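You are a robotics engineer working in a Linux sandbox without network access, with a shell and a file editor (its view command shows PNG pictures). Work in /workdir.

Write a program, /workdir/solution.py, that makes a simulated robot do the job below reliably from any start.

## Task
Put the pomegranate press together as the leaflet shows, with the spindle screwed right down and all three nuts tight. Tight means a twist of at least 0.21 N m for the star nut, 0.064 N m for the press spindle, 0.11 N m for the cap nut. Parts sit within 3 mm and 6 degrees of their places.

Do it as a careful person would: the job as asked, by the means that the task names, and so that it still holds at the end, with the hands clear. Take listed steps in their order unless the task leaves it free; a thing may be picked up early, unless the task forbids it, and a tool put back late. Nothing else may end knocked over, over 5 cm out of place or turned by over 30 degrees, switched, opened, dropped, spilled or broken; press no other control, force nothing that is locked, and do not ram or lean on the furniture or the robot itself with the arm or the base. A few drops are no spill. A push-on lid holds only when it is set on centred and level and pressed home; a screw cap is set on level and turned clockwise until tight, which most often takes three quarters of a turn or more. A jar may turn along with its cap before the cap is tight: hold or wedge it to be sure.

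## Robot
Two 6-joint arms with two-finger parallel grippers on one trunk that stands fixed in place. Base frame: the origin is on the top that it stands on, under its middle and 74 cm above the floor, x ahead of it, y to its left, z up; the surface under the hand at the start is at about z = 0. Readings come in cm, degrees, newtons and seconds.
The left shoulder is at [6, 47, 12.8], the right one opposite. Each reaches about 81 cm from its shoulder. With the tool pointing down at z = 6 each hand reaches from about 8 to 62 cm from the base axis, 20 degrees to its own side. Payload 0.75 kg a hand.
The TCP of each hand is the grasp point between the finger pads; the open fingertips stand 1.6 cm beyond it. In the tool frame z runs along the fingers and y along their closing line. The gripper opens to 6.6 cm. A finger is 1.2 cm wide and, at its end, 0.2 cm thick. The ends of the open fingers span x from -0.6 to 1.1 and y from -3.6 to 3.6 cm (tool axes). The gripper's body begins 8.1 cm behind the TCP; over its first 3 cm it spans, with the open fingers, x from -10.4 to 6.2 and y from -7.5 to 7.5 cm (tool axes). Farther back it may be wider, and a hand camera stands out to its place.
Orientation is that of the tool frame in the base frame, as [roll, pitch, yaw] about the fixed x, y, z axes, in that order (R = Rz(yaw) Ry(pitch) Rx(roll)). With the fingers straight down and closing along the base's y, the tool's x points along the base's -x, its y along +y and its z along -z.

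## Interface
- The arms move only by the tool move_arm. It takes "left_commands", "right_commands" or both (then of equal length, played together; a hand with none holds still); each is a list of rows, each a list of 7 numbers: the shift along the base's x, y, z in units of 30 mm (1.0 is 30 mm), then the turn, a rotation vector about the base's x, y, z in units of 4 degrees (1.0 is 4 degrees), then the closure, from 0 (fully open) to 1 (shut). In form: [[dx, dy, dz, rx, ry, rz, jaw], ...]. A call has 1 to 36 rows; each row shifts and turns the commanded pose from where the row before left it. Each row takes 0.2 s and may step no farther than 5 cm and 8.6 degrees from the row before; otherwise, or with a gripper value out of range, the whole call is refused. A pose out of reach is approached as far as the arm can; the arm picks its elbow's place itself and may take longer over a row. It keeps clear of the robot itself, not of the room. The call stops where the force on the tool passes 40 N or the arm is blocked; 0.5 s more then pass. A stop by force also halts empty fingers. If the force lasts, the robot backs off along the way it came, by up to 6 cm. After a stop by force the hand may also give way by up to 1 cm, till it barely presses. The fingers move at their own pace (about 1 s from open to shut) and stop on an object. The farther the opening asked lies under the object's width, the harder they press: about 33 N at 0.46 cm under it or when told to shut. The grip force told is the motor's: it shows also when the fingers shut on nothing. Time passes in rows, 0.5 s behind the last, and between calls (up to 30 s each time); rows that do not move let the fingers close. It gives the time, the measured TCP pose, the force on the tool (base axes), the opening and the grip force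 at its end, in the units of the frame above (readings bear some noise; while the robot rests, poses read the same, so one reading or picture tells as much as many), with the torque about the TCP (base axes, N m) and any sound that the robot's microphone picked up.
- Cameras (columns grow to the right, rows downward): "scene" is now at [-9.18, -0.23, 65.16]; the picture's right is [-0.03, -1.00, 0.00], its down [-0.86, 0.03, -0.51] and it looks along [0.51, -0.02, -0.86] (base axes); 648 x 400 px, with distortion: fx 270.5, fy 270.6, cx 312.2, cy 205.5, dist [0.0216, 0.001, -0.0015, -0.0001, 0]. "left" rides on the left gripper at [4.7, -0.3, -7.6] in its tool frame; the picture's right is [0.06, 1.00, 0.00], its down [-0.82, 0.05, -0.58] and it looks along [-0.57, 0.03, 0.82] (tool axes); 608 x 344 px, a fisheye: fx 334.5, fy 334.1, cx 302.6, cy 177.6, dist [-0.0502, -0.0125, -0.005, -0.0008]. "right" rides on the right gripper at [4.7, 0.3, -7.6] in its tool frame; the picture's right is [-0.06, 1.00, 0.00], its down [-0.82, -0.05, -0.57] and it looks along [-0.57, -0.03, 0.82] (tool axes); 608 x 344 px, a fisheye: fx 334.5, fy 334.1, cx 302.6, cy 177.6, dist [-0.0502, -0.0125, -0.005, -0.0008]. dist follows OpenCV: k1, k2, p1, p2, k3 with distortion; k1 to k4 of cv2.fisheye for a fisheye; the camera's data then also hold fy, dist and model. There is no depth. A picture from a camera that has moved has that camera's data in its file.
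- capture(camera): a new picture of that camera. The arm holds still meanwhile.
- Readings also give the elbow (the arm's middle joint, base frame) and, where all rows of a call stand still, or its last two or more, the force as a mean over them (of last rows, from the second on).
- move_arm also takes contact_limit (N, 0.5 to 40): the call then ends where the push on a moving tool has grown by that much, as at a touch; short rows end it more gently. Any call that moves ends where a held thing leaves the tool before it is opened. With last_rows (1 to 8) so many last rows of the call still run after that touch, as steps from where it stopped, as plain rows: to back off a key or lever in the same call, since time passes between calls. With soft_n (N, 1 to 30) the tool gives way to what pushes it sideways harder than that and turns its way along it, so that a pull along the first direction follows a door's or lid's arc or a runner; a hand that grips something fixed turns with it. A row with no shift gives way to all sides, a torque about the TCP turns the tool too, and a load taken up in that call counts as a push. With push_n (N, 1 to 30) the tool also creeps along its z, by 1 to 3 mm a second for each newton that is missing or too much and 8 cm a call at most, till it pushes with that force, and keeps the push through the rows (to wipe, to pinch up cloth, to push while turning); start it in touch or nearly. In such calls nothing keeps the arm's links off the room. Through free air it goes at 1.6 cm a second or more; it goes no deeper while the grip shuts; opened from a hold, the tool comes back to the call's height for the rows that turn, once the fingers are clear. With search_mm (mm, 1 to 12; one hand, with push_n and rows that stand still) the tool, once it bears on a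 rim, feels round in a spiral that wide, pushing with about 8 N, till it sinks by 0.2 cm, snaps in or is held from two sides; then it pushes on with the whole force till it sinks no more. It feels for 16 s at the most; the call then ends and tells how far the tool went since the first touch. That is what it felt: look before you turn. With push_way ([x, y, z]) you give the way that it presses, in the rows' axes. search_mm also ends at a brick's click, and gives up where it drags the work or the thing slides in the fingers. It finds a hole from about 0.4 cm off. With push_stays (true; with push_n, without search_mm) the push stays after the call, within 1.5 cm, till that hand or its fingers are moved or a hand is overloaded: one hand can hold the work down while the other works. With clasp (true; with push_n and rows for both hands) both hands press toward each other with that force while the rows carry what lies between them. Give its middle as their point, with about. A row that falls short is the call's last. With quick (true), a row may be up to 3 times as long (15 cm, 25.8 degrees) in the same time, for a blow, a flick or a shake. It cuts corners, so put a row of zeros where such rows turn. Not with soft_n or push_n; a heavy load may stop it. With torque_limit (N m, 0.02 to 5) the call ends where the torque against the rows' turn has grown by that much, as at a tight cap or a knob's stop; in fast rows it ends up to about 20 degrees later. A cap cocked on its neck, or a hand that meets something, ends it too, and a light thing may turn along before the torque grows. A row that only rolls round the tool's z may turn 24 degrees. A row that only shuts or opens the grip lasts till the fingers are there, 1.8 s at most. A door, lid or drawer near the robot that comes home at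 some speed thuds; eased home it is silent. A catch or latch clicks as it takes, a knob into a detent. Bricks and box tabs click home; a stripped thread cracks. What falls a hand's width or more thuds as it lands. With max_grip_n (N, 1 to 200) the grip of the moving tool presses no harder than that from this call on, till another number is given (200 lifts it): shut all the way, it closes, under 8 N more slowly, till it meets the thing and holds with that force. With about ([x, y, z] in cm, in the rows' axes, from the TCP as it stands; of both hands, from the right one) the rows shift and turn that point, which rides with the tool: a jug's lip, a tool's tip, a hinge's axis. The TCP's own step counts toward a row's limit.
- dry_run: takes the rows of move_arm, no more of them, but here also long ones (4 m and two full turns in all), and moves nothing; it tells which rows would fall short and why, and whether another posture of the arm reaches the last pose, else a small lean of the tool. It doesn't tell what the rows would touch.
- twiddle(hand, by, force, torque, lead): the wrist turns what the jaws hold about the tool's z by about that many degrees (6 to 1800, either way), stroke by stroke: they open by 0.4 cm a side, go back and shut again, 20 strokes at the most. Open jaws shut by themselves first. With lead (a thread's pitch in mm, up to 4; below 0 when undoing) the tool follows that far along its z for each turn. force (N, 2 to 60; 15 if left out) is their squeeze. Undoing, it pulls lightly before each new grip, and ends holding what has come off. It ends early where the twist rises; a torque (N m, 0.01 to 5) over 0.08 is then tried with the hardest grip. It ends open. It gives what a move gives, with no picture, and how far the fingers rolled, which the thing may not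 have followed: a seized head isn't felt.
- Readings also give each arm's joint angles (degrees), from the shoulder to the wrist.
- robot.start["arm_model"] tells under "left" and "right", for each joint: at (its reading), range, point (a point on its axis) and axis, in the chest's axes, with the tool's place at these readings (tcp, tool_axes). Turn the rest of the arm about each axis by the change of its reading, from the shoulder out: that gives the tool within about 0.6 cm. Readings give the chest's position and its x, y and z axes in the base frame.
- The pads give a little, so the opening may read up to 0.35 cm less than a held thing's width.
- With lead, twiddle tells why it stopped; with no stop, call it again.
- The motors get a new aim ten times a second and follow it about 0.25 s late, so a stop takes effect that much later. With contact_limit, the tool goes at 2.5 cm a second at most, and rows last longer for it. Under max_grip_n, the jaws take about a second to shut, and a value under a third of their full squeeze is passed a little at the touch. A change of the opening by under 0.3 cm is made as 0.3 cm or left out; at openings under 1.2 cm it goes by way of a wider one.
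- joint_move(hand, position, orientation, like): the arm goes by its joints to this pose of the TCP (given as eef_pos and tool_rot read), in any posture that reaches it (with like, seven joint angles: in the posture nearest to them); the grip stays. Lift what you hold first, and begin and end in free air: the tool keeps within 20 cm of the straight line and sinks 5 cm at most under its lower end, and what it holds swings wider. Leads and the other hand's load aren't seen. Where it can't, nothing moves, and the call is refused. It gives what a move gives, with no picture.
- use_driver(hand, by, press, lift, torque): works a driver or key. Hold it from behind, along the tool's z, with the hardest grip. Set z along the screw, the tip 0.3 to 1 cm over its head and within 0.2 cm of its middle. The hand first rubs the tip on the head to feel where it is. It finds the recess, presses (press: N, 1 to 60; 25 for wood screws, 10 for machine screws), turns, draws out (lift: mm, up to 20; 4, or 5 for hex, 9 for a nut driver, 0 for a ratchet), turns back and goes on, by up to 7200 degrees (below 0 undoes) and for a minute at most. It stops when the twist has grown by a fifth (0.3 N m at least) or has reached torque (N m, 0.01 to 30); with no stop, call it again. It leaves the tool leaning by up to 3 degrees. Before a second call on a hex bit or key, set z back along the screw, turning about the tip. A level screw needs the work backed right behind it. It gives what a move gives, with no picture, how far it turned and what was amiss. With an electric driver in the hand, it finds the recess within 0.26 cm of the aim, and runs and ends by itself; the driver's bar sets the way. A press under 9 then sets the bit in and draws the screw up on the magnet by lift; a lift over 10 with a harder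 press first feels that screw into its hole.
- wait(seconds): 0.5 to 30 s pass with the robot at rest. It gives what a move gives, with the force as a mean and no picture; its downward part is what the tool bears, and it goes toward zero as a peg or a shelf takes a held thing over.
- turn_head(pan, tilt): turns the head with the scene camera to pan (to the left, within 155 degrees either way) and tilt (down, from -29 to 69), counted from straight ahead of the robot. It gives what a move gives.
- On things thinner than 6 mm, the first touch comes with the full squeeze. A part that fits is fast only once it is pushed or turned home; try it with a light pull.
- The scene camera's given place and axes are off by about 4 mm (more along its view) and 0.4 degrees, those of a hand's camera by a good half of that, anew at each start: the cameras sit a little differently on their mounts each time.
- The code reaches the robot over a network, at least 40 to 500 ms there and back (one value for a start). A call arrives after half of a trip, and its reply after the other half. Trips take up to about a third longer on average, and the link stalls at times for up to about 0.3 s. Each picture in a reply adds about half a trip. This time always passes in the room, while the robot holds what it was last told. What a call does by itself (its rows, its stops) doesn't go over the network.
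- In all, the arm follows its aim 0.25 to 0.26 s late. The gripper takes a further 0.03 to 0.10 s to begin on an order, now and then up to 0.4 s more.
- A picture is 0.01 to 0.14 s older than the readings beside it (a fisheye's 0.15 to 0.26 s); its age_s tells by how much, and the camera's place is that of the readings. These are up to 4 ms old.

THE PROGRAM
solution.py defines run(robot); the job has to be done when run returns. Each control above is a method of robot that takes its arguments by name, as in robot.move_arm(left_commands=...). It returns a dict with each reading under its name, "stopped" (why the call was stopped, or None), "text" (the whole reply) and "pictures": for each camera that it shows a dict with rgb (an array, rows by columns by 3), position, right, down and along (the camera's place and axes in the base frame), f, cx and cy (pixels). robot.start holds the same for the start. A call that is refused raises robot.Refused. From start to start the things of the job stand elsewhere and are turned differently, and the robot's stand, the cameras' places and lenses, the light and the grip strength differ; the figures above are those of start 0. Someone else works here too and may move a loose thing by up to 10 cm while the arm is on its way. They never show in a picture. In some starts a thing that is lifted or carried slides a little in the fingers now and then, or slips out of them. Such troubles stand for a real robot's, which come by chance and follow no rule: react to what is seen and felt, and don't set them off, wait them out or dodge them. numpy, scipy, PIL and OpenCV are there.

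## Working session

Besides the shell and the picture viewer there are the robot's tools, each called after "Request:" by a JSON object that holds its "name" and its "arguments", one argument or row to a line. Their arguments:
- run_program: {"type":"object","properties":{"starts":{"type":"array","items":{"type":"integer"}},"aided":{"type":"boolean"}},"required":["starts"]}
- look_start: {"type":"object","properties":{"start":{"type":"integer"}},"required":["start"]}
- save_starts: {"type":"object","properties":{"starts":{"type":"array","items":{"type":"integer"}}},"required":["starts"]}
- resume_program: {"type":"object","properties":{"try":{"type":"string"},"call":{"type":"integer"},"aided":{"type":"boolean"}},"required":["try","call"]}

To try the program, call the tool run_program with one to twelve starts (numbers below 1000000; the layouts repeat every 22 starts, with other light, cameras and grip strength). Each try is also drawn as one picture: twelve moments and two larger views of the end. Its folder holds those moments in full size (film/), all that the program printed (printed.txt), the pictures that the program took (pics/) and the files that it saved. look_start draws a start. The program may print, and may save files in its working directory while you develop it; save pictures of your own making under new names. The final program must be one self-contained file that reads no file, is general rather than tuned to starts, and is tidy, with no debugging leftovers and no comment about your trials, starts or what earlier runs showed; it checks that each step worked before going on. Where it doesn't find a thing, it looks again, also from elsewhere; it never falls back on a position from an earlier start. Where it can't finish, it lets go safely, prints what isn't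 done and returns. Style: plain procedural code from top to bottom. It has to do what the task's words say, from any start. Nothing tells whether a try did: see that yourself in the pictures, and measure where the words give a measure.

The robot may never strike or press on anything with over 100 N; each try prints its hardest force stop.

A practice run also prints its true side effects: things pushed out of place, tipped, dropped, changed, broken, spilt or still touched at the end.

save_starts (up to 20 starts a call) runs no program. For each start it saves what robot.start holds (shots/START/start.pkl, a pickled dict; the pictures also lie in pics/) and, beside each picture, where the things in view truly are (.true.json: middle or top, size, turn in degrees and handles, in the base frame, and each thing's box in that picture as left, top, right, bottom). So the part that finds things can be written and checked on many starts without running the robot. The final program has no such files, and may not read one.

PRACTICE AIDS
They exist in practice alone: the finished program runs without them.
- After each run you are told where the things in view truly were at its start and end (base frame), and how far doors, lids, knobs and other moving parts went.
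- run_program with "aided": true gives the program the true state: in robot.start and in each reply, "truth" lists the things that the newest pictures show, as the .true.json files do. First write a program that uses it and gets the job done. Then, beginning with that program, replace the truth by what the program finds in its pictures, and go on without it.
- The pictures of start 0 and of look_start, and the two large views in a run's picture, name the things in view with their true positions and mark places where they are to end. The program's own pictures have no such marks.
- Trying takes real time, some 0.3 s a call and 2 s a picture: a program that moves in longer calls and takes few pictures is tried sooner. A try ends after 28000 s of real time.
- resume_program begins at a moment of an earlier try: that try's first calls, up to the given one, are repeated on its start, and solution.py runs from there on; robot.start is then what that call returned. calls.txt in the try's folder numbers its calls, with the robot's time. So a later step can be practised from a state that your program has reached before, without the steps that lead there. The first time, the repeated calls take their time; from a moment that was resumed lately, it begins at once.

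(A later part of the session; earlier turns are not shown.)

```bash
cd /workdir && ls && wc -l src/*.py && cat build.py && cat src/a_geo.py src/b_solid.py
```

```text
build.py
e1.py
e2.py
e3.py
ed.py
fits
fm.py
mont.py
mt.py
pics
plot.py
rp.py
runs
shots
solution.py
src
stack.py
start0
t1.py
t2.py
t3.py
t4.py
t5.py
t_base.py
t_err.py
t_err2.py
t_fing.py
t_lag.py
t_p1.py
t_p2.py
t_parts.py
t_plan.py
tr.py
v
  147 src/a_geo.py
  119 src/b_solid.py
   66 src/c_arm.py
  149 src/d_fit.py
  163 src/e_parts.py
  155 src/f_room.py
  148 src/g_move.py
  149 src/h_look.py
  239 src/i_find.py
  316 src/j_steps.py
   18 src/k_run.py
   89 src/x_bot.py
   93 src/x_cal.py
   12 src/x_cam.py
   46 src/x_dev.py
   33 src/x_kin.py
   82 src/x_tail.py
   33 src/x_view.py
 2057 total
import sys,re,glob
def body(final):
    out=[]
    for f in sorted(glob.glob('/workdir/src/[a-w]_*.py')):
        s=open(f).read()
        s=re.sub(r'^from [a-z]_\w+ import \*\n','',s,flags=re.M)
        if 'a_geo' not in f: s=re.sub(r'^from scipy.*\n','',s,flags=re.M)
        if final: s=re.sub(r'^.*#DBG\n','',s,flags=re.M)
        out.append(s.strip('\n'))
    return '\n\n\n'.join(out)+'\n'
if __name__=='__main__':
    if sys.argv[1]=='final': s=body(True)
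    else: s=body(False)+'\n'+open('/workdir/src/x_tail.py').read()+'\n'+(open(sys.argv[1]).read() if sys.argv[1]!='dev' else '')
    open('/workdir/solution.py','w').write(s); compile(s,'solution.py','exec')
from types import SimpleNamespace as Record

import cv2
import numpy as np
from scipy.ndimage import binary_fill_holes, maximum_filter
from scipy.optimize import least_squares, linear_sum_assignment
from scipy.spatial import ConvexHull
from scipy.spatial.transform import Rotation

# ---------------------------------------------------------------- poses (cm, degrees, 4 x 4 matrices)

UP = np.array([0.0, 0.0, 1.0])


def norm(v):
    return np.linalg.norm(v, axis=-1)


def unit(v):
    v = np.asarray(v, float)
    return v / np.maximum(norm(v), 1e-9)[..., None]


def rot(vector):
    return Rotation.from_rotvec(vector, degrees=True).as_matrix()


def rotvec(R):
    return Rotation.from_matrix(R[:3, :3]).as_rotvec(degrees=True)


def pose(p=(0, 0, 0), R=None):
    T = np.eye(4)
    T[:3, 3] = p
    if R is not None:
        T[:3, :3] = R
    return T


def spin(degrees):
    c, s = np.cos(np.radians(degrees)), np.sin(np.radians(degrees))
    return np.array([[c, -s, 0, 0], [s, c, 0, 0], [0, 0, 1, 0], [0, 0, 0, 1.0]])


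def flat(x, y, z=0.0, yaw=0.0):
    return pose((x, y, z)) @ spin(yaw)


def inv(T):
    return pose(-T[:3, :3].T @ T[:3, 3], T[:3, :3].T)


def apply(T, points):
    return np.asarray(points, float) @ T[:3, :3].T + T[:3, 3]


def shifted(T, by):
    return pose(T[:3, 3] + by, T[:3, :3])


def raised(T, height):
    return shifted(T, UP * height)


def as_six(T):
    return np.r_[T[:3, 3], rotvec(T)]


def from_six(six):
    return pose(six[:3], rot(six[3:]))


def bearing(v):
    return float(np.degrees(np.arctan2(v[1], v[0])))


def yaw_of(T):
    return bearing(T[:3, 0])


def tilt_of(T):
    return float(np.degrees(np.arccos(np.clip(T[2, 2], -1, 1))))


def wrap(degrees, period=360.0):
    return (degrees + period / 2) % period - period / 2


def circle(radius, count, at=(0, 0)):
    a = np.arange(count) * 2 * np.pi / count
    return np.c_[np.cos(a), np.sin(a)] * np.reshape(radius, (-1, 1)) + at


# ---------------------------------------------------------------- cameras


def lens_of(picture):
    return Record(f=np.array([picture["f"], picture.get("fy", picture["f"])]),
                  c=np.array([picture["cx"], picture["cy"]]), dist=np.asarray(picture["dist"], float),
                  fisheye=picture["model"] == "fisheye", size=np.array(picture["rgb"].shape[1::-1]))


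def camera_pose(picture):
    axes = np.array([picture["right"], picture["down"], picture["along"]], float).T
    return pose(picture["position"], Rotation.from_matrix(axes).as_matrix())


def project(lens, points):
    """Pixels of points given in the camera's own axes."""
    x, y, z = points[..., 0], points[..., 1], points[..., 2]
    k = lens.dist
    if lens.fisheye:
        r = np.maximum(np.hypot(x, y), 1e-9)
        a = np.minimum(np.arctan2(r, z), 1.35)
        a2 = a * a
        s = a * (1 + a2 * (k[0] + a2 * (k[1] + a2 * (k[2] + a2 * k[3])))) / r
        return np.stack([x * s, y * s], -1) * lens.f + lens.c
    z = np.maximum(z, 1e-3)
    x, y = np.clip(x / z, -3, 3), np.clip(y / z, -3, 3)
    r2 = x * x + y * y
    s = 1 + r2 * (k[0] + r2 * (k[1] + r2 * k[4]))
    return np.stack([x * s + 2 * k[2] * x * y + k[3] * (r2 + 2 * x * x),
                     y * s + k[2] * (r2 + 2 * y * y) + 2 * k[3] * x * y], -1) * lens.f + lens.c


def pixel_rays(lens, pixels):
    """Unit rays through pixels, in the camera's own axes."""
    K = np.array([[lens.f[0], 0, lens.c[0]], [0, lens.f[1], lens.c[1]], [0, 0, 1]])
    pixels = np.asarray(pixels, float).reshape(-1, 1, 2)
    undistort = cv2.fisheye.undistortPoints if lens.fisheye else cv2.undistortPoints
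    xy = undistort(pixels, K, lens.dist).reshape(-1, 2)
    return unit(np.c_[xy, np.ones(len(xy))])


def in_picture(lens, pixels, margin=3):
    inside = np.all((pixels > margin) & (pixels < lens.size - 1 - margin), axis=-1)
    if lens.fisheye:
        inside &= norm(pixels - lens.c) < 0.94 * lens.f[0]
    return inside


def sample(image, pixels):
    flat_pixels = pixels.reshape(-1, 2).astype(np.float32)
    count = len(flat_pixels)
    grid = np.resize(flat_pixels, (count // 1024 + 1, 1024, 2))
    values = cv2.remap(image, grid, None, cv2.INTER_LINEAR, borderMode=cv2.BORDER_REPLICATE)
    return values.reshape((-1,) + image.shape[2:])[:count].reshape(pixels.shape[:-1] + image.shape[2:])
from a_geo import *
# ---------------------------------------------------------------- shapes: edges to look for and solids that hide them


def new_shape():
    return Record(points=np.zeros((0, 3)), tangents=np.zeros((0, 3)), curves=np.zeros(0, int),
                  sides=[], skins=np.zeros((0, 6)), hulls=[], corners=np.zeros((0, 3)))


def add_curve(shape, points, tangents):
    shape.curves = np.r_[shape.curves, np.full(len(points), shape.curves.max(initial=-1) + 1)]
    shape.points = np.r_[shape.points, points]
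    shape.tangents = np.r_[shape.tangents, unit(tangents)]


def add_ring(shape, radius, z, at=(0, 0), count=48):
    xy = circle(1.0, count)
    add_curve(shape, np.c_[xy * radius + at, np.full(count, z)], np.c_[-xy[:, 1], xy[:, 0], np.zeros(count)])


def add_line(shape, a, b, count=8):
    a, b = np.asarray(a, float), np.asarray(b, float)
    t = (np.arange(count)[:, None] + 1) / (count + 1)
    add_curve(shape, a + (b - a) * t, np.tile(b - a, (count, 1)))


def add_loop(shape, outline, z):
    along = np.roll(outline, -1, 0) - np.roll(outline, 1, 0)
    add_curve(shape, np.c_[outline, np.full(len(outline), z)], np.c_[along, np.zeros(len(outline))])


def add_side(shape, r0, z0, r1, z1, at=(0, 0), count=8):
    """A round wall, which shows as two outlines that depend on where it is seen from."""
    shape.sides.append((at[0], at[1], r0, z0, r1, z1, count))


def add_lathe(shape, profile, at=(0, 0)):
    skins = [(at[0], at[1], *a, *b) for a, b in zip(profile, profile[1:])]
    shape.skins = np.r_[shape.skins, skins]
    shape.corners = np.vstack([shape.corners] + [np.c_[circle(r, 12, at), np.full(12, z)] for r, z in profile])


def add_hull(shape, corners):
    corners = np.asarray(corners, float)
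    shape.hulls.append(np.unique(ConvexHull(corners).equations.round(5), axis=0))
    shape.corners = np.r_[shape.corners, corners]


def box(x, y, z):
    return np.array([(a, b, c) for a in x for b in y for c in z], float)


def add_block(shape, x, y, z, counts=(8, 8), foot=False):
    """A box with the edges of its top, and of its foot if asked."""
    add_hull(shape, box(x, y, z))
    for height in z[::-1] if foot else z[1:]:
        for k in (0, 1):
            if counts[0]:
                add_line(shape, (x[0], y[k], height), (x[1], y[k], height), counts[0])
            if counts[1]:
                add_line(shape, (x[k], y[0], height), (x[k], y[1], height), counts[1])


def edges_seen_from(shape, eye):
    """Points, tangents and curve numbers of the shape's edges and outlines, in its own axes."""
    points, tangents, curves = [shape.points], [shape.tangents], [shape.curves]
    for k, (cx, cy, r0, z0, r1, z1, count) in enumerate(shape.sides):
        away = eye[:2] - (cx, cy)
        reach = r0 + (r1 - r0) * (eye[2] - z0) / (z1 - z0)
        ratio = reach / max(norm(away), 1e-6)
        half = np.arccos(np.clip(ratio, -1, 1))
        t = (np.arange(count)[:, None] + 0.5) / count
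        for sign in (-1, 1):
            a = np.arctan2(away[1], away[0]) + sign * half
            low = np.array([cx + r0 * np.cos(a), cy + r0 * np.sin(a), z0])
            high = np.array([cx + r1 * np.cos(a), cy + r1 * np.sin(a), z1])
            points.append(low + (high - low) * t)
            tangents.append(np.tile(unit(high - low) * (abs(ratio) < 0.9), (count, 1)))
            curves.append(np.full(count, 100 + 2 * k + (sign > 0)))
    return np.vstack(points), np.vstack(tangents), np.concatenate(curves)


def first_hit(shape, eye, rays):
    """How far along each ray (in lengths of that ray) the shape is first met; inf where it is missed."""
    hit = np.full(len(rays), np.inf)
    if not len(shape.corners):
        return hit
    middle = (shape.corners.max(0) + shape.corners.min(0)) / 2
    near = norm(np.cross(unit(rays), middle - eye)) < norm(shape.corners - middle).max() + 0.1
    d = rays[near]
    if not len(d):
        return hit
    best = np.full(len(d), np.inf)
    with np.errstate(divide="ignore", invalid="ignore"):
        if len(shape.skins):
            cx, cy, r0, z0, r1, z1 = shape.skins.T
            level = np.abs(z1 - z0) < 1e-4
            ox, oy, dx, dy, dz = eye[0] - cx, eye[1] - cy, d[:, :1], d[:, 1:2], d[:, 2:]
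            t = (z0 - eye[2]) / dz
            r = np.hypot(ox + t * dx, oy + t * dy)
            met = level & (t > 0) & ((r - r0) * (r - r1) <= 0)
            best = np.where(met, t, np.inf).min(1)
            slope = np.where(level, 0, (r1 - r0) / (z1 - z0))
            re = r0 + slope * (eye[2] - z0)
            a = dx * dx + dy * dy - (slope * dz) ** 2
            b = ox * dx + oy * dy - re * slope * dz
            root = np.sqrt(b * b - a * (ox * ox + oy * oy - re * re))
            for t in ((-b - root) / a, (-b + root) / a):
                z = eye[2] + t * dz
                met = ~level & (t > 0) & ((z - z0) * (z - z1) <= 0)
                best = np.minimum(best, np.where(met, t, np.inf).min(1))
        for planes in shape.hulls:
            rate = d @ planes[:, :3].T
            t = -(planes[:, :3] @ eye + planes[:, 3]) / rate
            enter = np.where(rate < 0, t, -np.inf).max(1)
            leave = np.where(rate >= 0, t, np.inf).min(1)
            best = np.minimum(best, np.where((enter < leave) & (enter > 0), enter, np.inf))
    hit[near] = best
    return hit
```

```bash
cd /workdir && cat src/c_arm.py src/d_fit.py
```

```text
from a_geo import *
# ---------------------------------------------------------------- arm geometry

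UPPER_ARM, FOREARM, WRIST_TO_TCP, CRANK = 30.594, 30.0, 19.97, 11.25
SHOULDER = {"left": np.array([6.0, 47.0, 12.8]), "right": np.array([6.0, -47.0, 12.8])}
JOINT_LOW = np.array([-165.0, -98, 5, -120, 6, -170])
JOINT_HIGH = np.array([165.0, 66, 172, 120, 123.5, 170])
JOINT_MIDDLE = np.array([0.0, 0, 90, 0, 85, 0])


def nod(degrees):
    c, s = np.cos(np.radians(degrees)), np.sin(np.radians(degrees))
    return np.array([[c, 0, s, 0], [0, 1, 0, 0], [-s, 0, c, 0], [0, 0, 0, 1.0]])


def arm_links(side, q):
    """Frames of the upper arm, the forearm and the tool."""
    upper = pose(SHOULDER[side]) @ spin(q[0]) @ nod(q[1] + CRANK)
    fore = upper @ pose(UP * UPPER_ARM) @ nod(q[2] - CRANK)
    return upper, fore, fore @ pose(UP * FOREARM) @ spin(q[3]) @ nod(q[4]) @ spin(q[5]) @ pose(UP * WRIST_TO_TCP)


def forward(side, q):
    return arm_links(side, q)[2]


def inverse(side, T):
    """Joint angles with the elbow up, or None where the wrist does not reach."""
    wrist = T[:3, 3] - T[:3, 2] * WRIST_TO_TCP - SHOULDER[side]
    cosine = (wrist @ wrist - UPPER_ARM ** 2 - FOREARM ** 2) / (2 * UPPER_ARM * FOREARM)
    if abs(cosine) > 1:
        return None
    bend = np.arccos(cosine)
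    rise = np.arctan2(norm(wrist[:2]), wrist[2]) - np.arctan2(FOREARM * np.sin(bend), UPPER_ARM + FOREARM * cosine)
    waist, rise, bend = bearing(wrist), np.degrees(rise), np.degrees(bend)
    M = (spin(waist) @ nod(rise + bend)).T @ T
    return np.array([waist, rise - CRANK, bend + CRANK, bearing(M[:2, 2]), tilt_of(M), bearing((-M[2, 0], M[2, 1]))])


def within_limits(q, margin=0.0):
    return q is not None and bool(np.all(q > JOINT_LOW + margin) and np.all(q < JOINT_HIGH - margin))


def true_pose(arm, q):
    """Where the tool really is at these motor angles."""
    return forward(arm.side, q + arm.errors[:6] + arm.errors[6:] * (q - JOINT_MIDDLE) / 100)


def hand_pose(arm):
    return true_pose(arm, arm.q)


def motor_angles(arm, T):
    q = inverse(arm.side, T)
    if q is None:
        return None
    return JOINT_MIDDLE + (q - arm.errors[:6] - JOINT_MIDDLE) / (1 + arm.errors[6:] / 100)


def tool_pose(point, azimuth, lean=0.0):
    """Fingers down, camera facing the azimuth; a lean swings the fingertips that way."""
    return flat(*point, azimuth) @ nod(180 - lean)


def read_pose(reply, side):
    return pose(reply[side + "_eef_pos"], Rotation.from_euler("xyz", reply[side + "_tool_rot"], degrees=True).as_matrix())
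from b_solid import *
# ---------------------------------------------------------------- fitting shapes to pictures

GAMMA = 2.2


def frame(T, sigma=(0, 0, 0, 0, 0, 0), parent=None, shape=None):
    """A rigid frame on its parent. A fit may move it by about sigma (cm and degrees, in its own axes)."""
    return Record(T=T.copy(), prior=T.copy(), sigma=np.array(sigma, float), parent=parent, shape=shape,
                  covariance=None)


def world(f):
    return f.T if f.parent is None else world(f.parent) @ f.T


def chain(f):
    return [] if f is None else [f] + chain(f.parent)


def make_view(picture, camera):
    """A picture prepared for edge search, taken from the frame camera."""
    rgb = picture["rgb"].astype(np.float32)
    light = cv2.GaussianBlur((rgb + 6) ** GAMMA, (0, 0), 0.7)
    return Record(lens=lens_of(picture), rgb=rgb, light=light, camera=camera, blockers=[], mask=None)


def pixels_of(view, points):
    return project(view.lens, apply(inv(world(view.camera)), points))


def unhidden(view, points, solids, slack=0.07):
    eye = world(view.camera)[:3, 3]
    rays = points - eye
    free = np.ones(len(points), bool)
    limit = 1 - slack / norm(rays)
    for solid in solids:
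        back = inv(world(solid))
        free &= first_hit(solid.shape, apply(back, eye), rays @ back[:3, :3].T) > limit
    return free


def visible_edges(view, body, solids):
    """The edges of a body that this view shows: own points, pixels and normals in the picture."""
    T = world(body)
    points, tangents, curves = edges_seen_from(body.shape, apply(inv(T), world(view.camera)[:3, 3]))
    placed = apply(T, points)
    pixels = pixels_of(view, placed)
    along = pixels_of(view, placed + 0.01 * tangents @ T[:3, :3].T) - pixels
    scale = view.lens.f[0] / norm(placed - world(view.camera)[:3, 3])
    keep = in_picture(view.lens, pixels) & (norm(along) > 0.0015 * scale)
    if view.mask is not None:
        keep &= sample(view.mask, pixels) < 0.05
    index = np.flatnonzero(keep)
    index = index[unhidden(view, placed[index], solids + view.blockers)]
    return Record(view=view, body=body, index=index, points=points[index], pixels=pixels[index],
                  normals=unit(along[index])[:, ::-1] * (1, -1), curves=curves[index], total=len(points))


def edge_profiles(edges, reach):
    """Strength of the change in colour across each edge, at half-pixel steps along its normal."""
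    steps = np.arange(-reach - 1, reach + 1.01, 0.5)
    n = edges.normals[:, None, None]
    grid = (edges.pixels[:, None, None] + n * steps[:, None, None]
            + n[..., ::-1] * (1, -1) * np.array([-1.2, 0, 1.2])[:, None])
    light = sample(edges.view.light, grid).mean(2)
    level = cv2.GaussianBlur(light, (41, 1), 7)[:, 1:-2] if reach > 4 else light.mean(1, keepdims=True)
    strength = norm((light[:, 3:] - light[:, :-3]) * level ** (0.5 / GAMMA - 1)) * 3.3 / GAMMA
    if edges.view.mask is not None:
        strength *= sample(edges.view.mask, grid[:, 1:-2, 1]) < 0.3
    return steps[:-3] + 0.75, strength


def find_edges(edges, reach):
    """Keeps the three best places along each normal where the picture has an edge."""
    steps, s = edge_profiles(edges, reach)
    left, mid, right = s[:, :-2], s[:, 1:-1], s[:, 2:]
    peaks = np.where((mid > left) & (mid >= right), mid, 0)
    order = np.argsort(-peaks * np.exp(-0.5 * (steps[1:-1] / reach) ** 2), axis=1)[:, :3]
    offset = steps[1:-1] + 0.25 * (right - left) / np.maximum(2 * mid - left - right, 1e-3)
    edges.offsets = np.take_along_axis(offset, order, 1)
    strength = np.take_along_axis(peaks, order, 1)
    edges.trust = np.clip((strength - 1.5) / (strength + 7.0), 0, 1)


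def edge_errors(edges, tolerance):
    """Distance of each model edge from the picture's edges (pixels), its weight and its gradient."""
    placed = apply(world(edges.body), edges.points)
    probes = pixels_of(edges.view, placed + 0.01 * np.r_[np.zeros((1, 3)), np.eye(3)][:, None])
    across = ((probes - edges.pixels) * edges.normals).sum(-1)
    errors = across[0][:, None] - edges.offsets
    weights = edges.trust / (1 + (errors / tolerance) ** 2) ** 2
    best = weights.argmax(1)[:, None]
    return (placed, np.take_along_axis(errors, best, 1)[:, 0], np.take_along_axis(weights, best, 1)[:, 0],
            (across[1:] - across[0]).T / 0.01)


def edge_jacobian(edges, placed, gradient, free):
    J = np.zeros((len(placed), 6 * len(free)))
    for k, f in enumerate(free):
        sign = any(f is g for g in chain(edges.body)) - any(f is g for g in chain(edges.view.camera))
        if sign:
            T = world(f)
            J[:, 6 * k:6 * k + 3] = sign * gradient @ T[:3, :3]
            J[:, 6 * k + 3:6 * k + 6] = sign * np.radians(np.cross(placed - T[:3, 3], gradient) @ T[:3, :3])
    return J


def fit(sights, reaches=(8, 4, 2.5, 2)):
    """Moves the free frames until the bodies' edges lie on the pictures' edges.

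    sights is a list of (view, bodies to match, other solids that may hide them).
    """
    free = []
    for view, bodies, _ in sights:
        for f in chain(view.camera) + [g for body in bodies for g in chain(body)]:
            if f.sigma.any() and not any(f is g for g in free):
                free.append(f)
    sigma = np.maximum(np.concatenate([f.sigma for f in free]), 1e-5)
    for reach in reaches:
        found = [visible_edges(view, body, bodies + others) for view, bodies, others in sights for body in bodies]
        found = [edges for edges in found if len(edges.index)]
        for edges in found:
            find_edges(edges, reach)
        for tolerance in reach * np.array([0.7, 0.5, 0.4]):
            H = np.diag(sigma ** -2.0)
            pull = H @ np.concatenate([as_six(inv(f.prior) @ f.T) for f in free])
            for edges in found:
                placed, errors, weights, gradient = edge_errors(edges, tolerance)
                J = edge_jacobian(edges, placed, gradient, free)
                weighted = J.T * weights / tolerance ** 2
                H += weighted @ J
                pull += weighted @ errors
            for f, step in zip(free, np.linalg.solve(H, -pull).reshape(-1, 6)):
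                f.T = f.T @ from_six(step)
    covariance = np.linalg.inv(H)
    for k, f in enumerate(free):
        f.covariance = covariance[6 * k:6 * k + 6, 6 * k:6 * k + 6]


def agreement(view, bodies, solids):
    """How well the bodies' visible edges lie on edges of the picture, from 0 to 1."""
    weights = [np.zeros(3)]
    for body in bodies:
        edges = visible_edges(view, body, bodies + solids)
        if len(edges.index):
            find_edges(edges, 2)
            weights.append(edge_errors(edges, 1.5)[2])
    return float(np.concatenate(weights).mean())
```

```bash
cd /workdir && cat src/e_parts.py src/f_room.py
```

```text
from b_solid import *
# ---------------------------------------------------------------- the parts of the press (cm, each standing on z = 0)

RODS, ROD_TOP = (-6.8, 6.8), 19.0
CUP_RING = (0.0, -8.4)
PEGS, RIDGES, SOCKET = (-10.5, -5.5), (5.3, 9.9), (0, 0, 0.8)
LEAFLET = np.array([15.2, 21.25, 26.3])


def rounded(corners, radius, bend=4, between=10):
    corners = np.array(corners, float)
    arcs = []
    for before, corner, after in zip(np.roll(corners, 1, 0), corners, np.roll(corners, -1, 0)):
        u, v = unit(before - corner), unit(after - corner)
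        half = np.arccos(u @ v) / 2
        centre = corner + unit(u + v) * radius / np.sin(half)
        ends = corner + np.array([u, v]) * radius / np.tan(half) - centre
        arcs.append(centre + unit(np.linspace(*ends, bend)) * radius)
    return np.vstack([np.r_[a, np.linspace(a[-1], b[0], between + 2)[1:-1]] for a, b in zip(arcs, arcs[1:] + arcs[:1])])


def lobed(inner, outer, lobes, count):
    wave = (1 - np.cos(lobes * np.arange(count) * 2 * np.pi / count)) / 2
    return circle(inner + (outer - inner) * wave, count)


def turned(profile, rings, sides=()):
    """A round part from its profile, its sharp rims (radius, z, points) and its walls (r0, z0, r1, z1, points)."""
    shape = new_shape()
    add_lathe(shape, profile)
    for radius, z, count in rings:
        add_ring(shape, radius, z, count=count)
    for *wall, count in sides:
        add_side(shape, *wall, count=count)
    shape.posts = [(0, 0, max(r for r, _ in profile), max(z for _, z in profile))]
    return shape


def base_shape():
    shape = turned([(3.4, 1.4), (2.5, 2.2), (2.5, 5.2), (3.2, 6.1), (3.2, 6.2), (0, 6.2)], [(3.2, 6.2, 48)])
    outline = rounded([(8.96, 5.1), (-8.96, 5.1), (-8.96, -3.98), (-3.58, -11.91), (3.58, -11.91), (8.96, -3.98)], 2.0)
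    add_hull(shape, [(*xy, z) for xy in outline * 0.985 for z in (0, 1.28)])
    add_loop(shape, outline, 1.345)
    add_ring(shape, 2.6, 1.7, CUP_RING)
    shape.posts += [(0, -7.5, 5, 1.7)] + [(x, y, 5, 1.4) for x in (-4.6, 4.6) for y in (-3, 1.2)]
    for x in RODS:
        add_lathe(shape, [(1.3, 1.4), (1, 2.4), (1, 6.2), (0.39, 6.2), (0.39, 18.8), (0.27, ROD_TOP), (0, ROD_TOP)], (x, 0))
        add_ring(shape, 1, 6.21, (x, 0), 20)
        add_ring(shape, 0.27, ROD_TOP, (x, 0), 10)
        add_side(shape, 1, 2.7, 1, 6, (x, 0), 6)
        add_side(shape, 0.395, 6.5, 0.395, 17.2, (x, 0), 24)
        add_side(shape, 0.4, 17.5, 0.4, 18.7, (x, 0), 6)
        shape.posts += [(x, 0, 1, 6.2), (x, 0, 0.4, ROD_TOP)]
    return shape


def pan_shape():
    shape = turned([(0, 0), (4.68, 0), (4.68, 1.6), (4.44, 1.6), (4.42, 0.42), (0.28, 0.42), (0.28, 1.25), (0, 1.25)],
                   [(4.68, 1.6, 64), (4.44, 1.6, 64), (4.32, 0.42, 48), (4.68, 0, 48), (0.18, 1.28, 8)],
                   [(4.68, 0, 4.68, 1.6, 4), (0.28, 0.42, 0.28, 1.1, 3)])
    for x in RODS:
        side = np.sign(x)
        add_block(shape, (4.55 * side, 8.2 * side), (-1.28, 1.28), (0, 0.42), (10, 8))
        add_ring(shape, 0.47, 0.42, (x, 0), 20)
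        add_block(shape, (0.53 * side, 0.74 * side), (-4.7, -7.75), (0, 1.16), (0, 10))
        shape.posts.append((x, 0, 1.7, 0.45))
    shape.posts += [(0, -5.5, 1, 1.2), (0, -7, 1, 1.2)]
    return shape


def bar_shape():
    shape = new_shape()
    add_block(shape, (-8.2, 8.2), (-1.6, 1.6), (0, 1.8), (30, 6), foot=True)
    for x, radius in ((RODS[0], 0.475), (0, 0.68), (RODS[1], 0.475)):
        add_ring(shape, radius, 1.8, (x, 0), 20)
    shape.posts = [(x, 0, 1.8, 1.8) for x in np.linspace(-6.8, 6.8, 9)]
    return shape


def rack_shape():
    shape = turned([(1.29, 0.8), (1.29, 3), (0.62, 3), (0.62, 0.8)], [(1.29, 3, 32), (0.62, 3, 20), (1.29, 0.8, 24)],
                   [(1.29, 0.8, 1.29, 3, 5)])
    add_block(shape, (-12.48, 11.48), (-2.99, 2.99), (0, 0.78), (36, 10), foot=True)
    for x in RIDGES:
        add_block(shape, (x - 0.36, x + 0.36), (-2.48, 2.48), (0.78, 1.57), (2, 10))
        shape.posts += [(x, y, 0.4, 1.6) for y in np.linspace(-2.2, 2.2, 7)]
    shape.posts += [(x, y, 1.6, 0.8) for x in np.linspace(-11, 10, 12) for y in (-1.5, 1.5)]
    return shape


def star_shape():
    shape = turned([(0.89, 0), (0.89, 0.6), (1.26, 0.6), (1.26, 1.46), (1.1, 1.75), (0, 1.8)], [(0.89, 0, 20)])
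    for z in (0.6, 1.46):
        add_loop(shape, lobed(1.29, 1.58, 6, 48), z)
    for angle in (30, 90, 150):
        add_hull(shape, apply(spin(angle), box((-1.5, 1.5), (-0.2, 0.2), (0.6, 1.44))))
    shape.posts = [(0, 0, 1.6, 1.8)]
    return shape


def square_edges(shape, half, z, count):
    corners = [(half, half, z), (-half, half, z), (-half, -half, z), (half, -half, z)]
    for a, b in zip(corners, corners[1:] + corners[:1]):
        add_line(shape, a, b, count)


def grip_shape():
    shape = turned([(2.52, 0), (2.52, 1.2), (0, 1.2)], [])
    for z in (0, 1.2):
        add_loop(shape, lobed(2.68, 2.53, 12, 96), z)
    square_edges(shape, 0.4, 1.2, 5)
    shape.posts = [(0, 0, 2.8, 1.2)]
    return shape


def spindle_shape():
    shape = turned([(0, 0), (0.33, 0), (0.56, 0.7), (0.56, 3.8), (1.3, 3.8), (1.3, 5.8), (0.26, 5.8), (0.26, 8.1), (0, 8.2)],
                   [(0.33, 0, 10), (1.3, 3.8, 32), (1.3, 5.8, 32)],
                   [(0.33, 0, 0.52, 0.7, 3), (0.56, 0.8, 0.56, 3.8, 10), (1.3, 3.8, 1.3, 5.8, 8), (0.26, 7, 0.26, 8, 4)])
    add_hull(shape, box((-0.37, 0.37), (-0.37, 0.37), (5.8, 7)))
    square_edges(shape, 0.37, 7, 3)
    for x, y, _ in box((-0.37, 0.37), (-0.37, 0.37), (0,)):
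        add_line(shape, (x, y, 5.8), (x, y, 7), 5)
    shape.posts = [(0, 0, 1.3, 5.8), (0, 0, 0.5, 8.2)]
    return shape


def leaflet_shape():
    """The leaflet leans back from its lower edge."""
    shape = new_shape()
    corners = [(0, -LEAFLET[1], 0), (0, LEAFLET[1], 0), LEAFLET, LEAFLET * (1, -1, 1)]
    add_hull(shape, corners + [LEAFLET * (1, 1, 0), LEAFLET * (1, -1, 0)])
    for a, b in zip(corners, corners[1:] + corners[:1]):
        add_line(shape, a, b, 25)
    shape.posts = [(x, y, 3, 0.5) for x in (3, 8, 13) for y in np.linspace(-18.5, 18.5, 11)]
    return shape


SHAPES = {
    "leaflet": leaflet_shape(),
    "base": base_shape(),
    "rack": rack_shape(),
    "cup": turned([(0, 0), (2.36, 0), (2.36, 4), (2.1, 4), (2.05, 0.38), (0, 0.38)],
                  [(2.36, 4, 48), (2.1, 4, 48), (2.36, 0.05, 48), (2.0, 0.38, 32)], [(2.36, 0.3, 2.36, 3.7, 8)]),
    "catcher": turned([(0, 0), (1.7, 0), (1.9, 1.8), (2.71, 1.8), (2.71, 2), (1.82, 2), (1.52, 0.28), (0, 0.28)],
                      [(2.71, 2, 48), (1.82, 2, 48), (1.52, 0.28, 32)]),
    "pan": pan_shape(),
    "disc": turned([(0, 0), (2.72, 0), (2.72, 1.0), (2.6, 1.2), (0, 1.2)], [(2.72, 1.1, 64), (0.31, 1.2, 20), (2.7, 0, 32)]),
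    "basket": turned([(3.07, 0), (3.07, 5.5), (2.84, 5.5), (2.84, 0)],
                     [(3.07, 5.5, 64), (2.84, 5.5, 64), (3.07, 0, 48), (2.84, 0, 48)], [(3.07, 0.3, 3.07, 5.2, 12)]),
    "plunger": turned([(0, 0), (2.72, 0), (2.72, 0.45), (0.8, 0.45), (0.8, 5.8), (0, 5.8)],
                      [(2.72, 0, 48), (2.72, 0.45, 48), (0.8, 5.8, 24)], [(0.8, 0.45, 0.8, 5.8, 12)]),
    "tube": turned([(0.8, 0), (0.8, 9.1), (0.47, 9.1)], [(0.8, 9.1, 28), (0.47, 9.1, 18), (0.8, 0, 20)],
                   [(0.8, 0, 0.8, 9.1, 20)]),
    "bar": bar_shape(),
    "washer": turned([(0.44, 0), (0.8, 0), (0.8, 0.18), (0.44, 0.18)], [(0.8, 0.18, 28), (0.44, 0.18, 18), (0.8, 0, 28)]),
    "star": star_shape(),
    "spindle": spindle_shape(),
    "grip": grip_shape(),
    "cap": turned([(1.1, 0), (1.1, 1.16), (0.6, 1.62), (0, 1.8)], [(1.1, 0, 32), (1.1, 1.16, 32)], [(1.1, 0, 1.1, 1.16, 4)]),
}
ROUND = ("cup", "catcher", "disc", "basket", "plunger", "tube", "washer", "cap")
SHAPES["plunger"].posts = [(0, 0, 2.75, 0.5), (0, 0, 0.8, 5.8)]
from c_arm import *
from d_fit import *
from e_parts import *
# ---------------------------------------------------------------- keeping clear of things

ROBOT_POSTS = [(0, 0, 6.5, 4), (-2, 0, 5, 70), (6, 47, 10.5, 4), (6, -47, 10.5, 4), (6, 47, 8, 17), (6, -47, 8, 17),
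               (-8, 47, 10, 8), (-8, -47, 10, 8)]
FENCE = [(x, -72, 6, 14) for x in range(14, 75, 6)]
WALL = 74.0
CRUISE = 8.0


def lattice(x, y, z, step):
    axes = [np.linspace(a, b, int(np.ceil(abs(b - a) / step)) + 1) for a, b in (x, y, z)]
    return np.stack(np.meshgrid(*axes), -1).reshape(-1, 3)


def balls(points, radius):
    """Rows of x, y, z, the reach sideways and the reach downward."""
    return np.c_[points, np.full((len(points), 2), radius)]


HAND_BODY = np.vstack([balls(lattice((-2, 2), (-6.5, 6.5), (-10.5, -9.1), 1.7), 1.1),
                       balls(lattice((-9, -3), (-1, 1), (-14, -10.9), 2.0), 1.5),
                       balls(lattice((3.6, 5.4), (-0.5, 0.5), (-9, -7.4), 1.0), 1.1),
                       balls(lattice((0, 0), (0, 0), (-21, -13), 2.7), 4.0)])
FINGER = balls(np.vstack([lattice((0.02 - 0.36 * back, 0.95 + 0.2 * back), (0.12, 0.12 + 0.43 * min(back, 7)),
                                  (1.55 - back, 1.55 - back), 0.5 + 0.15 * back)
                          for back in (0, 0.6, 1.3, 2.1, 3, 4, 5.2, 6.5, 8)]), 0.15)


def hand_balls(gap):
    finger = FINGER + (0, gap / 2, 0, 0, 0)
    return np.vstack([HAND_BODY, finger, finger * (1, -1, 1, 1, 1)])


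def link_balls(side, q):
    upper, fore, _ = arm_links(side, q)
    return balls(np.r_[apply(upper, np.outer([12, 18, 24, 30.6], UP)), apply(fore, np.outer([6, 12, 18, 24, 30], UP))], 3.6)


def posts_of(thing):
    """Upright cylinders (x, y, radius, top) that enclose the thing."""
    T = world(thing)
    if tilt_of(T) < 20:
        return [(*apply(T, (x, y, top))[:2], radius, T[2, 3] + top) for x, y, radius, top in thing.shape.posts]
    return [(x, y, 0.6, z + 0.1) for x, y, z in apply(T, thing.shape.corners)]


def fitted(job):
    base = job.things["base"]
    return [base] + [thing for thing in job.things.values() if thing.parent is base]


def in_hand(arm):
    return inv(arm.hand.T) @ world(arm.load)


def load_balls(arm):
    shape, held = arm.load.shape, in_hand(arm)
    if tilt_of(world(arm.load)) > 20:
        return balls(apply(held, shape.corners), 0.3)
    return np.array([(*apply(held, (x, y, 0)), radius, 0.1) for x, y, radius, _ in shape.posts])


def surroundings(job, arm, ignore=(), gap=None, load=True):
    """What the arm has to keep clear of, and the hand with whatever it carries."""
    carried = [other.load for other in job.arms.values()]
    posts = ROBOT_POSTS + [post for thing in job.things.values() if thing.seen
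                           and not any(thing is other for other in [*ignore, *carried]) for post in posts_of(thing)]
    other = job.arms["left" if arm.side == "right" else "right"]
    hand = hand_balls(arm.gap if gap is None else gap)
    if load and arm.load is not None:
        hand = np.r_[hand, load_balls(arm)]
    return Record(posts=np.array(posts + job.clutter), leaflet=job.things["leaflet"], hand=hand, side=arm.side,
                  other=np.r_[link_balls(other.side, other.q), balls(apply(hand_pose(other), np.outer([-2, -9, -16], UP)), 8)])


def clearance(room, T, floor=-9.0):
    """The least distance between the arm, with its tool at T, and its surroundings or a floor at this height."""
    q = inverse(room.side, T)
    if q is None:
        return -9.0
    moving = np.r_[np.c_[apply(T, room.hand[:, :3]), room.hand[:, 3:]], link_balls(room.side, q)[4:]]
    x, y, z, radius, drop = moving.T
    low = z - drop
    posts = room.posts[room.posts[:, 3] > low.min() - 6]
    posts = posts[norm(posts[:, :2] - T[:2, 3]) - posts[:, 2] < norm(moving[:, :2] - T[:2, 3]).max() + 8]
    gaps = np.maximum(np.hypot(x[:, None] - posts[:, 0], y[:, None] - posts[:, 1]) - posts[:, 2] - radius[:, None],
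                      low[:, None] - posts[:, 3])
    deep, aside, _ = apply(inv(room.leaflet.T), moving[:, :3]).T
    leaflet = np.max([0.5 * z - 0.866 * deep, np.abs(aside) - LEAFLET[1], z - LEAFLET[2]], axis=0) - radius
    coarse = moving[radius > 1]
    arms = norm(coarse[:, None, :3] - room.other[:, :3]) - coarse[:, 3:4] - room.other[:, 3] - 2
    return float(min(gaps.min(initial=10.0), leaflet.min(), (WALL - x - radius).min(), low.min() - floor, arms.min()))


def joint_path(a, b):
    steps = max(np.abs(b - a) / (3, 3, 3, 6, 5, 6.5))
    return list(np.linspace(a, b, int(np.ceil(steps)) + 1)[1:])


def line_path(arm, start, goal, step=1.0):
    """Motor angles along a straight line of the tool, or None where the arm can't follow it."""
    turn = rotvec(goal @ inv(start))
    count = max(1, int(np.ceil(max(norm(goal[:3, 3] - start[:3, 3]) / step, norm(turn) / 4))))
    path = [motor_angles(arm, pose(start[:3, 3] + (goal - start)[:3, 3] * t, rot(turn * t) @ start[:3, :3]))
            for t in np.arange(1, count + 1) / count]
    if any(q is None for q in path) or not within_limits(path[-1]) or np.abs(np.diff(path, axis=0)).max(initial=0) > 40:
        return None
    return path


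def is_free(arm, room, path, margin):
    order = sorted(range(len(path)), key=lambda k: k % 4)
    return all(clearance(room, true_pose(arm, path[k]), CRUISE - margin) > margin for k in order)


def ways_out(arm, room, T, margin):
    """Short paths from T up into free air, each a list of motor angles that begins at T."""
    first = motor_angles(arm, T)
    inward = unit((SHOULDER[arm.side] - T[:3, 3]) * (1, 1, 0))
    ways = [[first]] if is_free(arm, room, [first], margin) else []
    for direction in (UP, -T[:3, 2], unit(UP + 0.5 * inward), unit(UP + 1.5 * inward)):
        way, least, kept = [first], clearance(room, T), -6
        for distance in np.arange(1.5, 27, 1.5):
            step = shifted(T, direction * distance)
            q = motor_angles(arm, step)
            room_left = clearance(room, step) if within_limits(q, -1.5) else -9
            if room_left < min(margin, least - 0.15):
                break
            way, least = way + [q], max(least, room_left)
            if distance >= kept + 6 and is_free(arm, room, [q], margin):
                ways.append(way)
                kept = distance
    return sorted(ways, key=len)


def plan(arm, room, goal, margin=1.8):
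    """Motor angles that take the tool to the goal without touching anything, or None."""
    if not within_limits(motor_angles(arm, goal)):
        return None
    outs, ins = ways_out(arm, room, hand_pose(arm), margin), ways_out(arm, room, goal, margin)
    pairs = sorted(((a, b) for a in outs for b in ins), key=lambda pair: len(pair[0]) + len(pair[1]))
    for out, back in pairs[:30] + pairs[30::3]:
        middle = joint_path(out[-1], back[-1])
        if is_free(arm, room, middle, margin):
            return out[1:] + middle + back[-2::-1]
    for out, back in pairs[::-7][:8]:
        for shoulder, elbow, pitch in ((-15, 85, 105), (-30, 90, 100), (0, 70, 90)):
            high = [np.array([q[0], shoulder, elbow, 0, pitch, q[5]]) for q in (out[-1], back[-1])]
            middle = joint_path(out[-1], high[0]) + joint_path(*high) + joint_path(high[1], back[-1])
            if is_free(arm, room, middle, margin):
                return out[1:] + middle + back[-2::-1]
    return None
```

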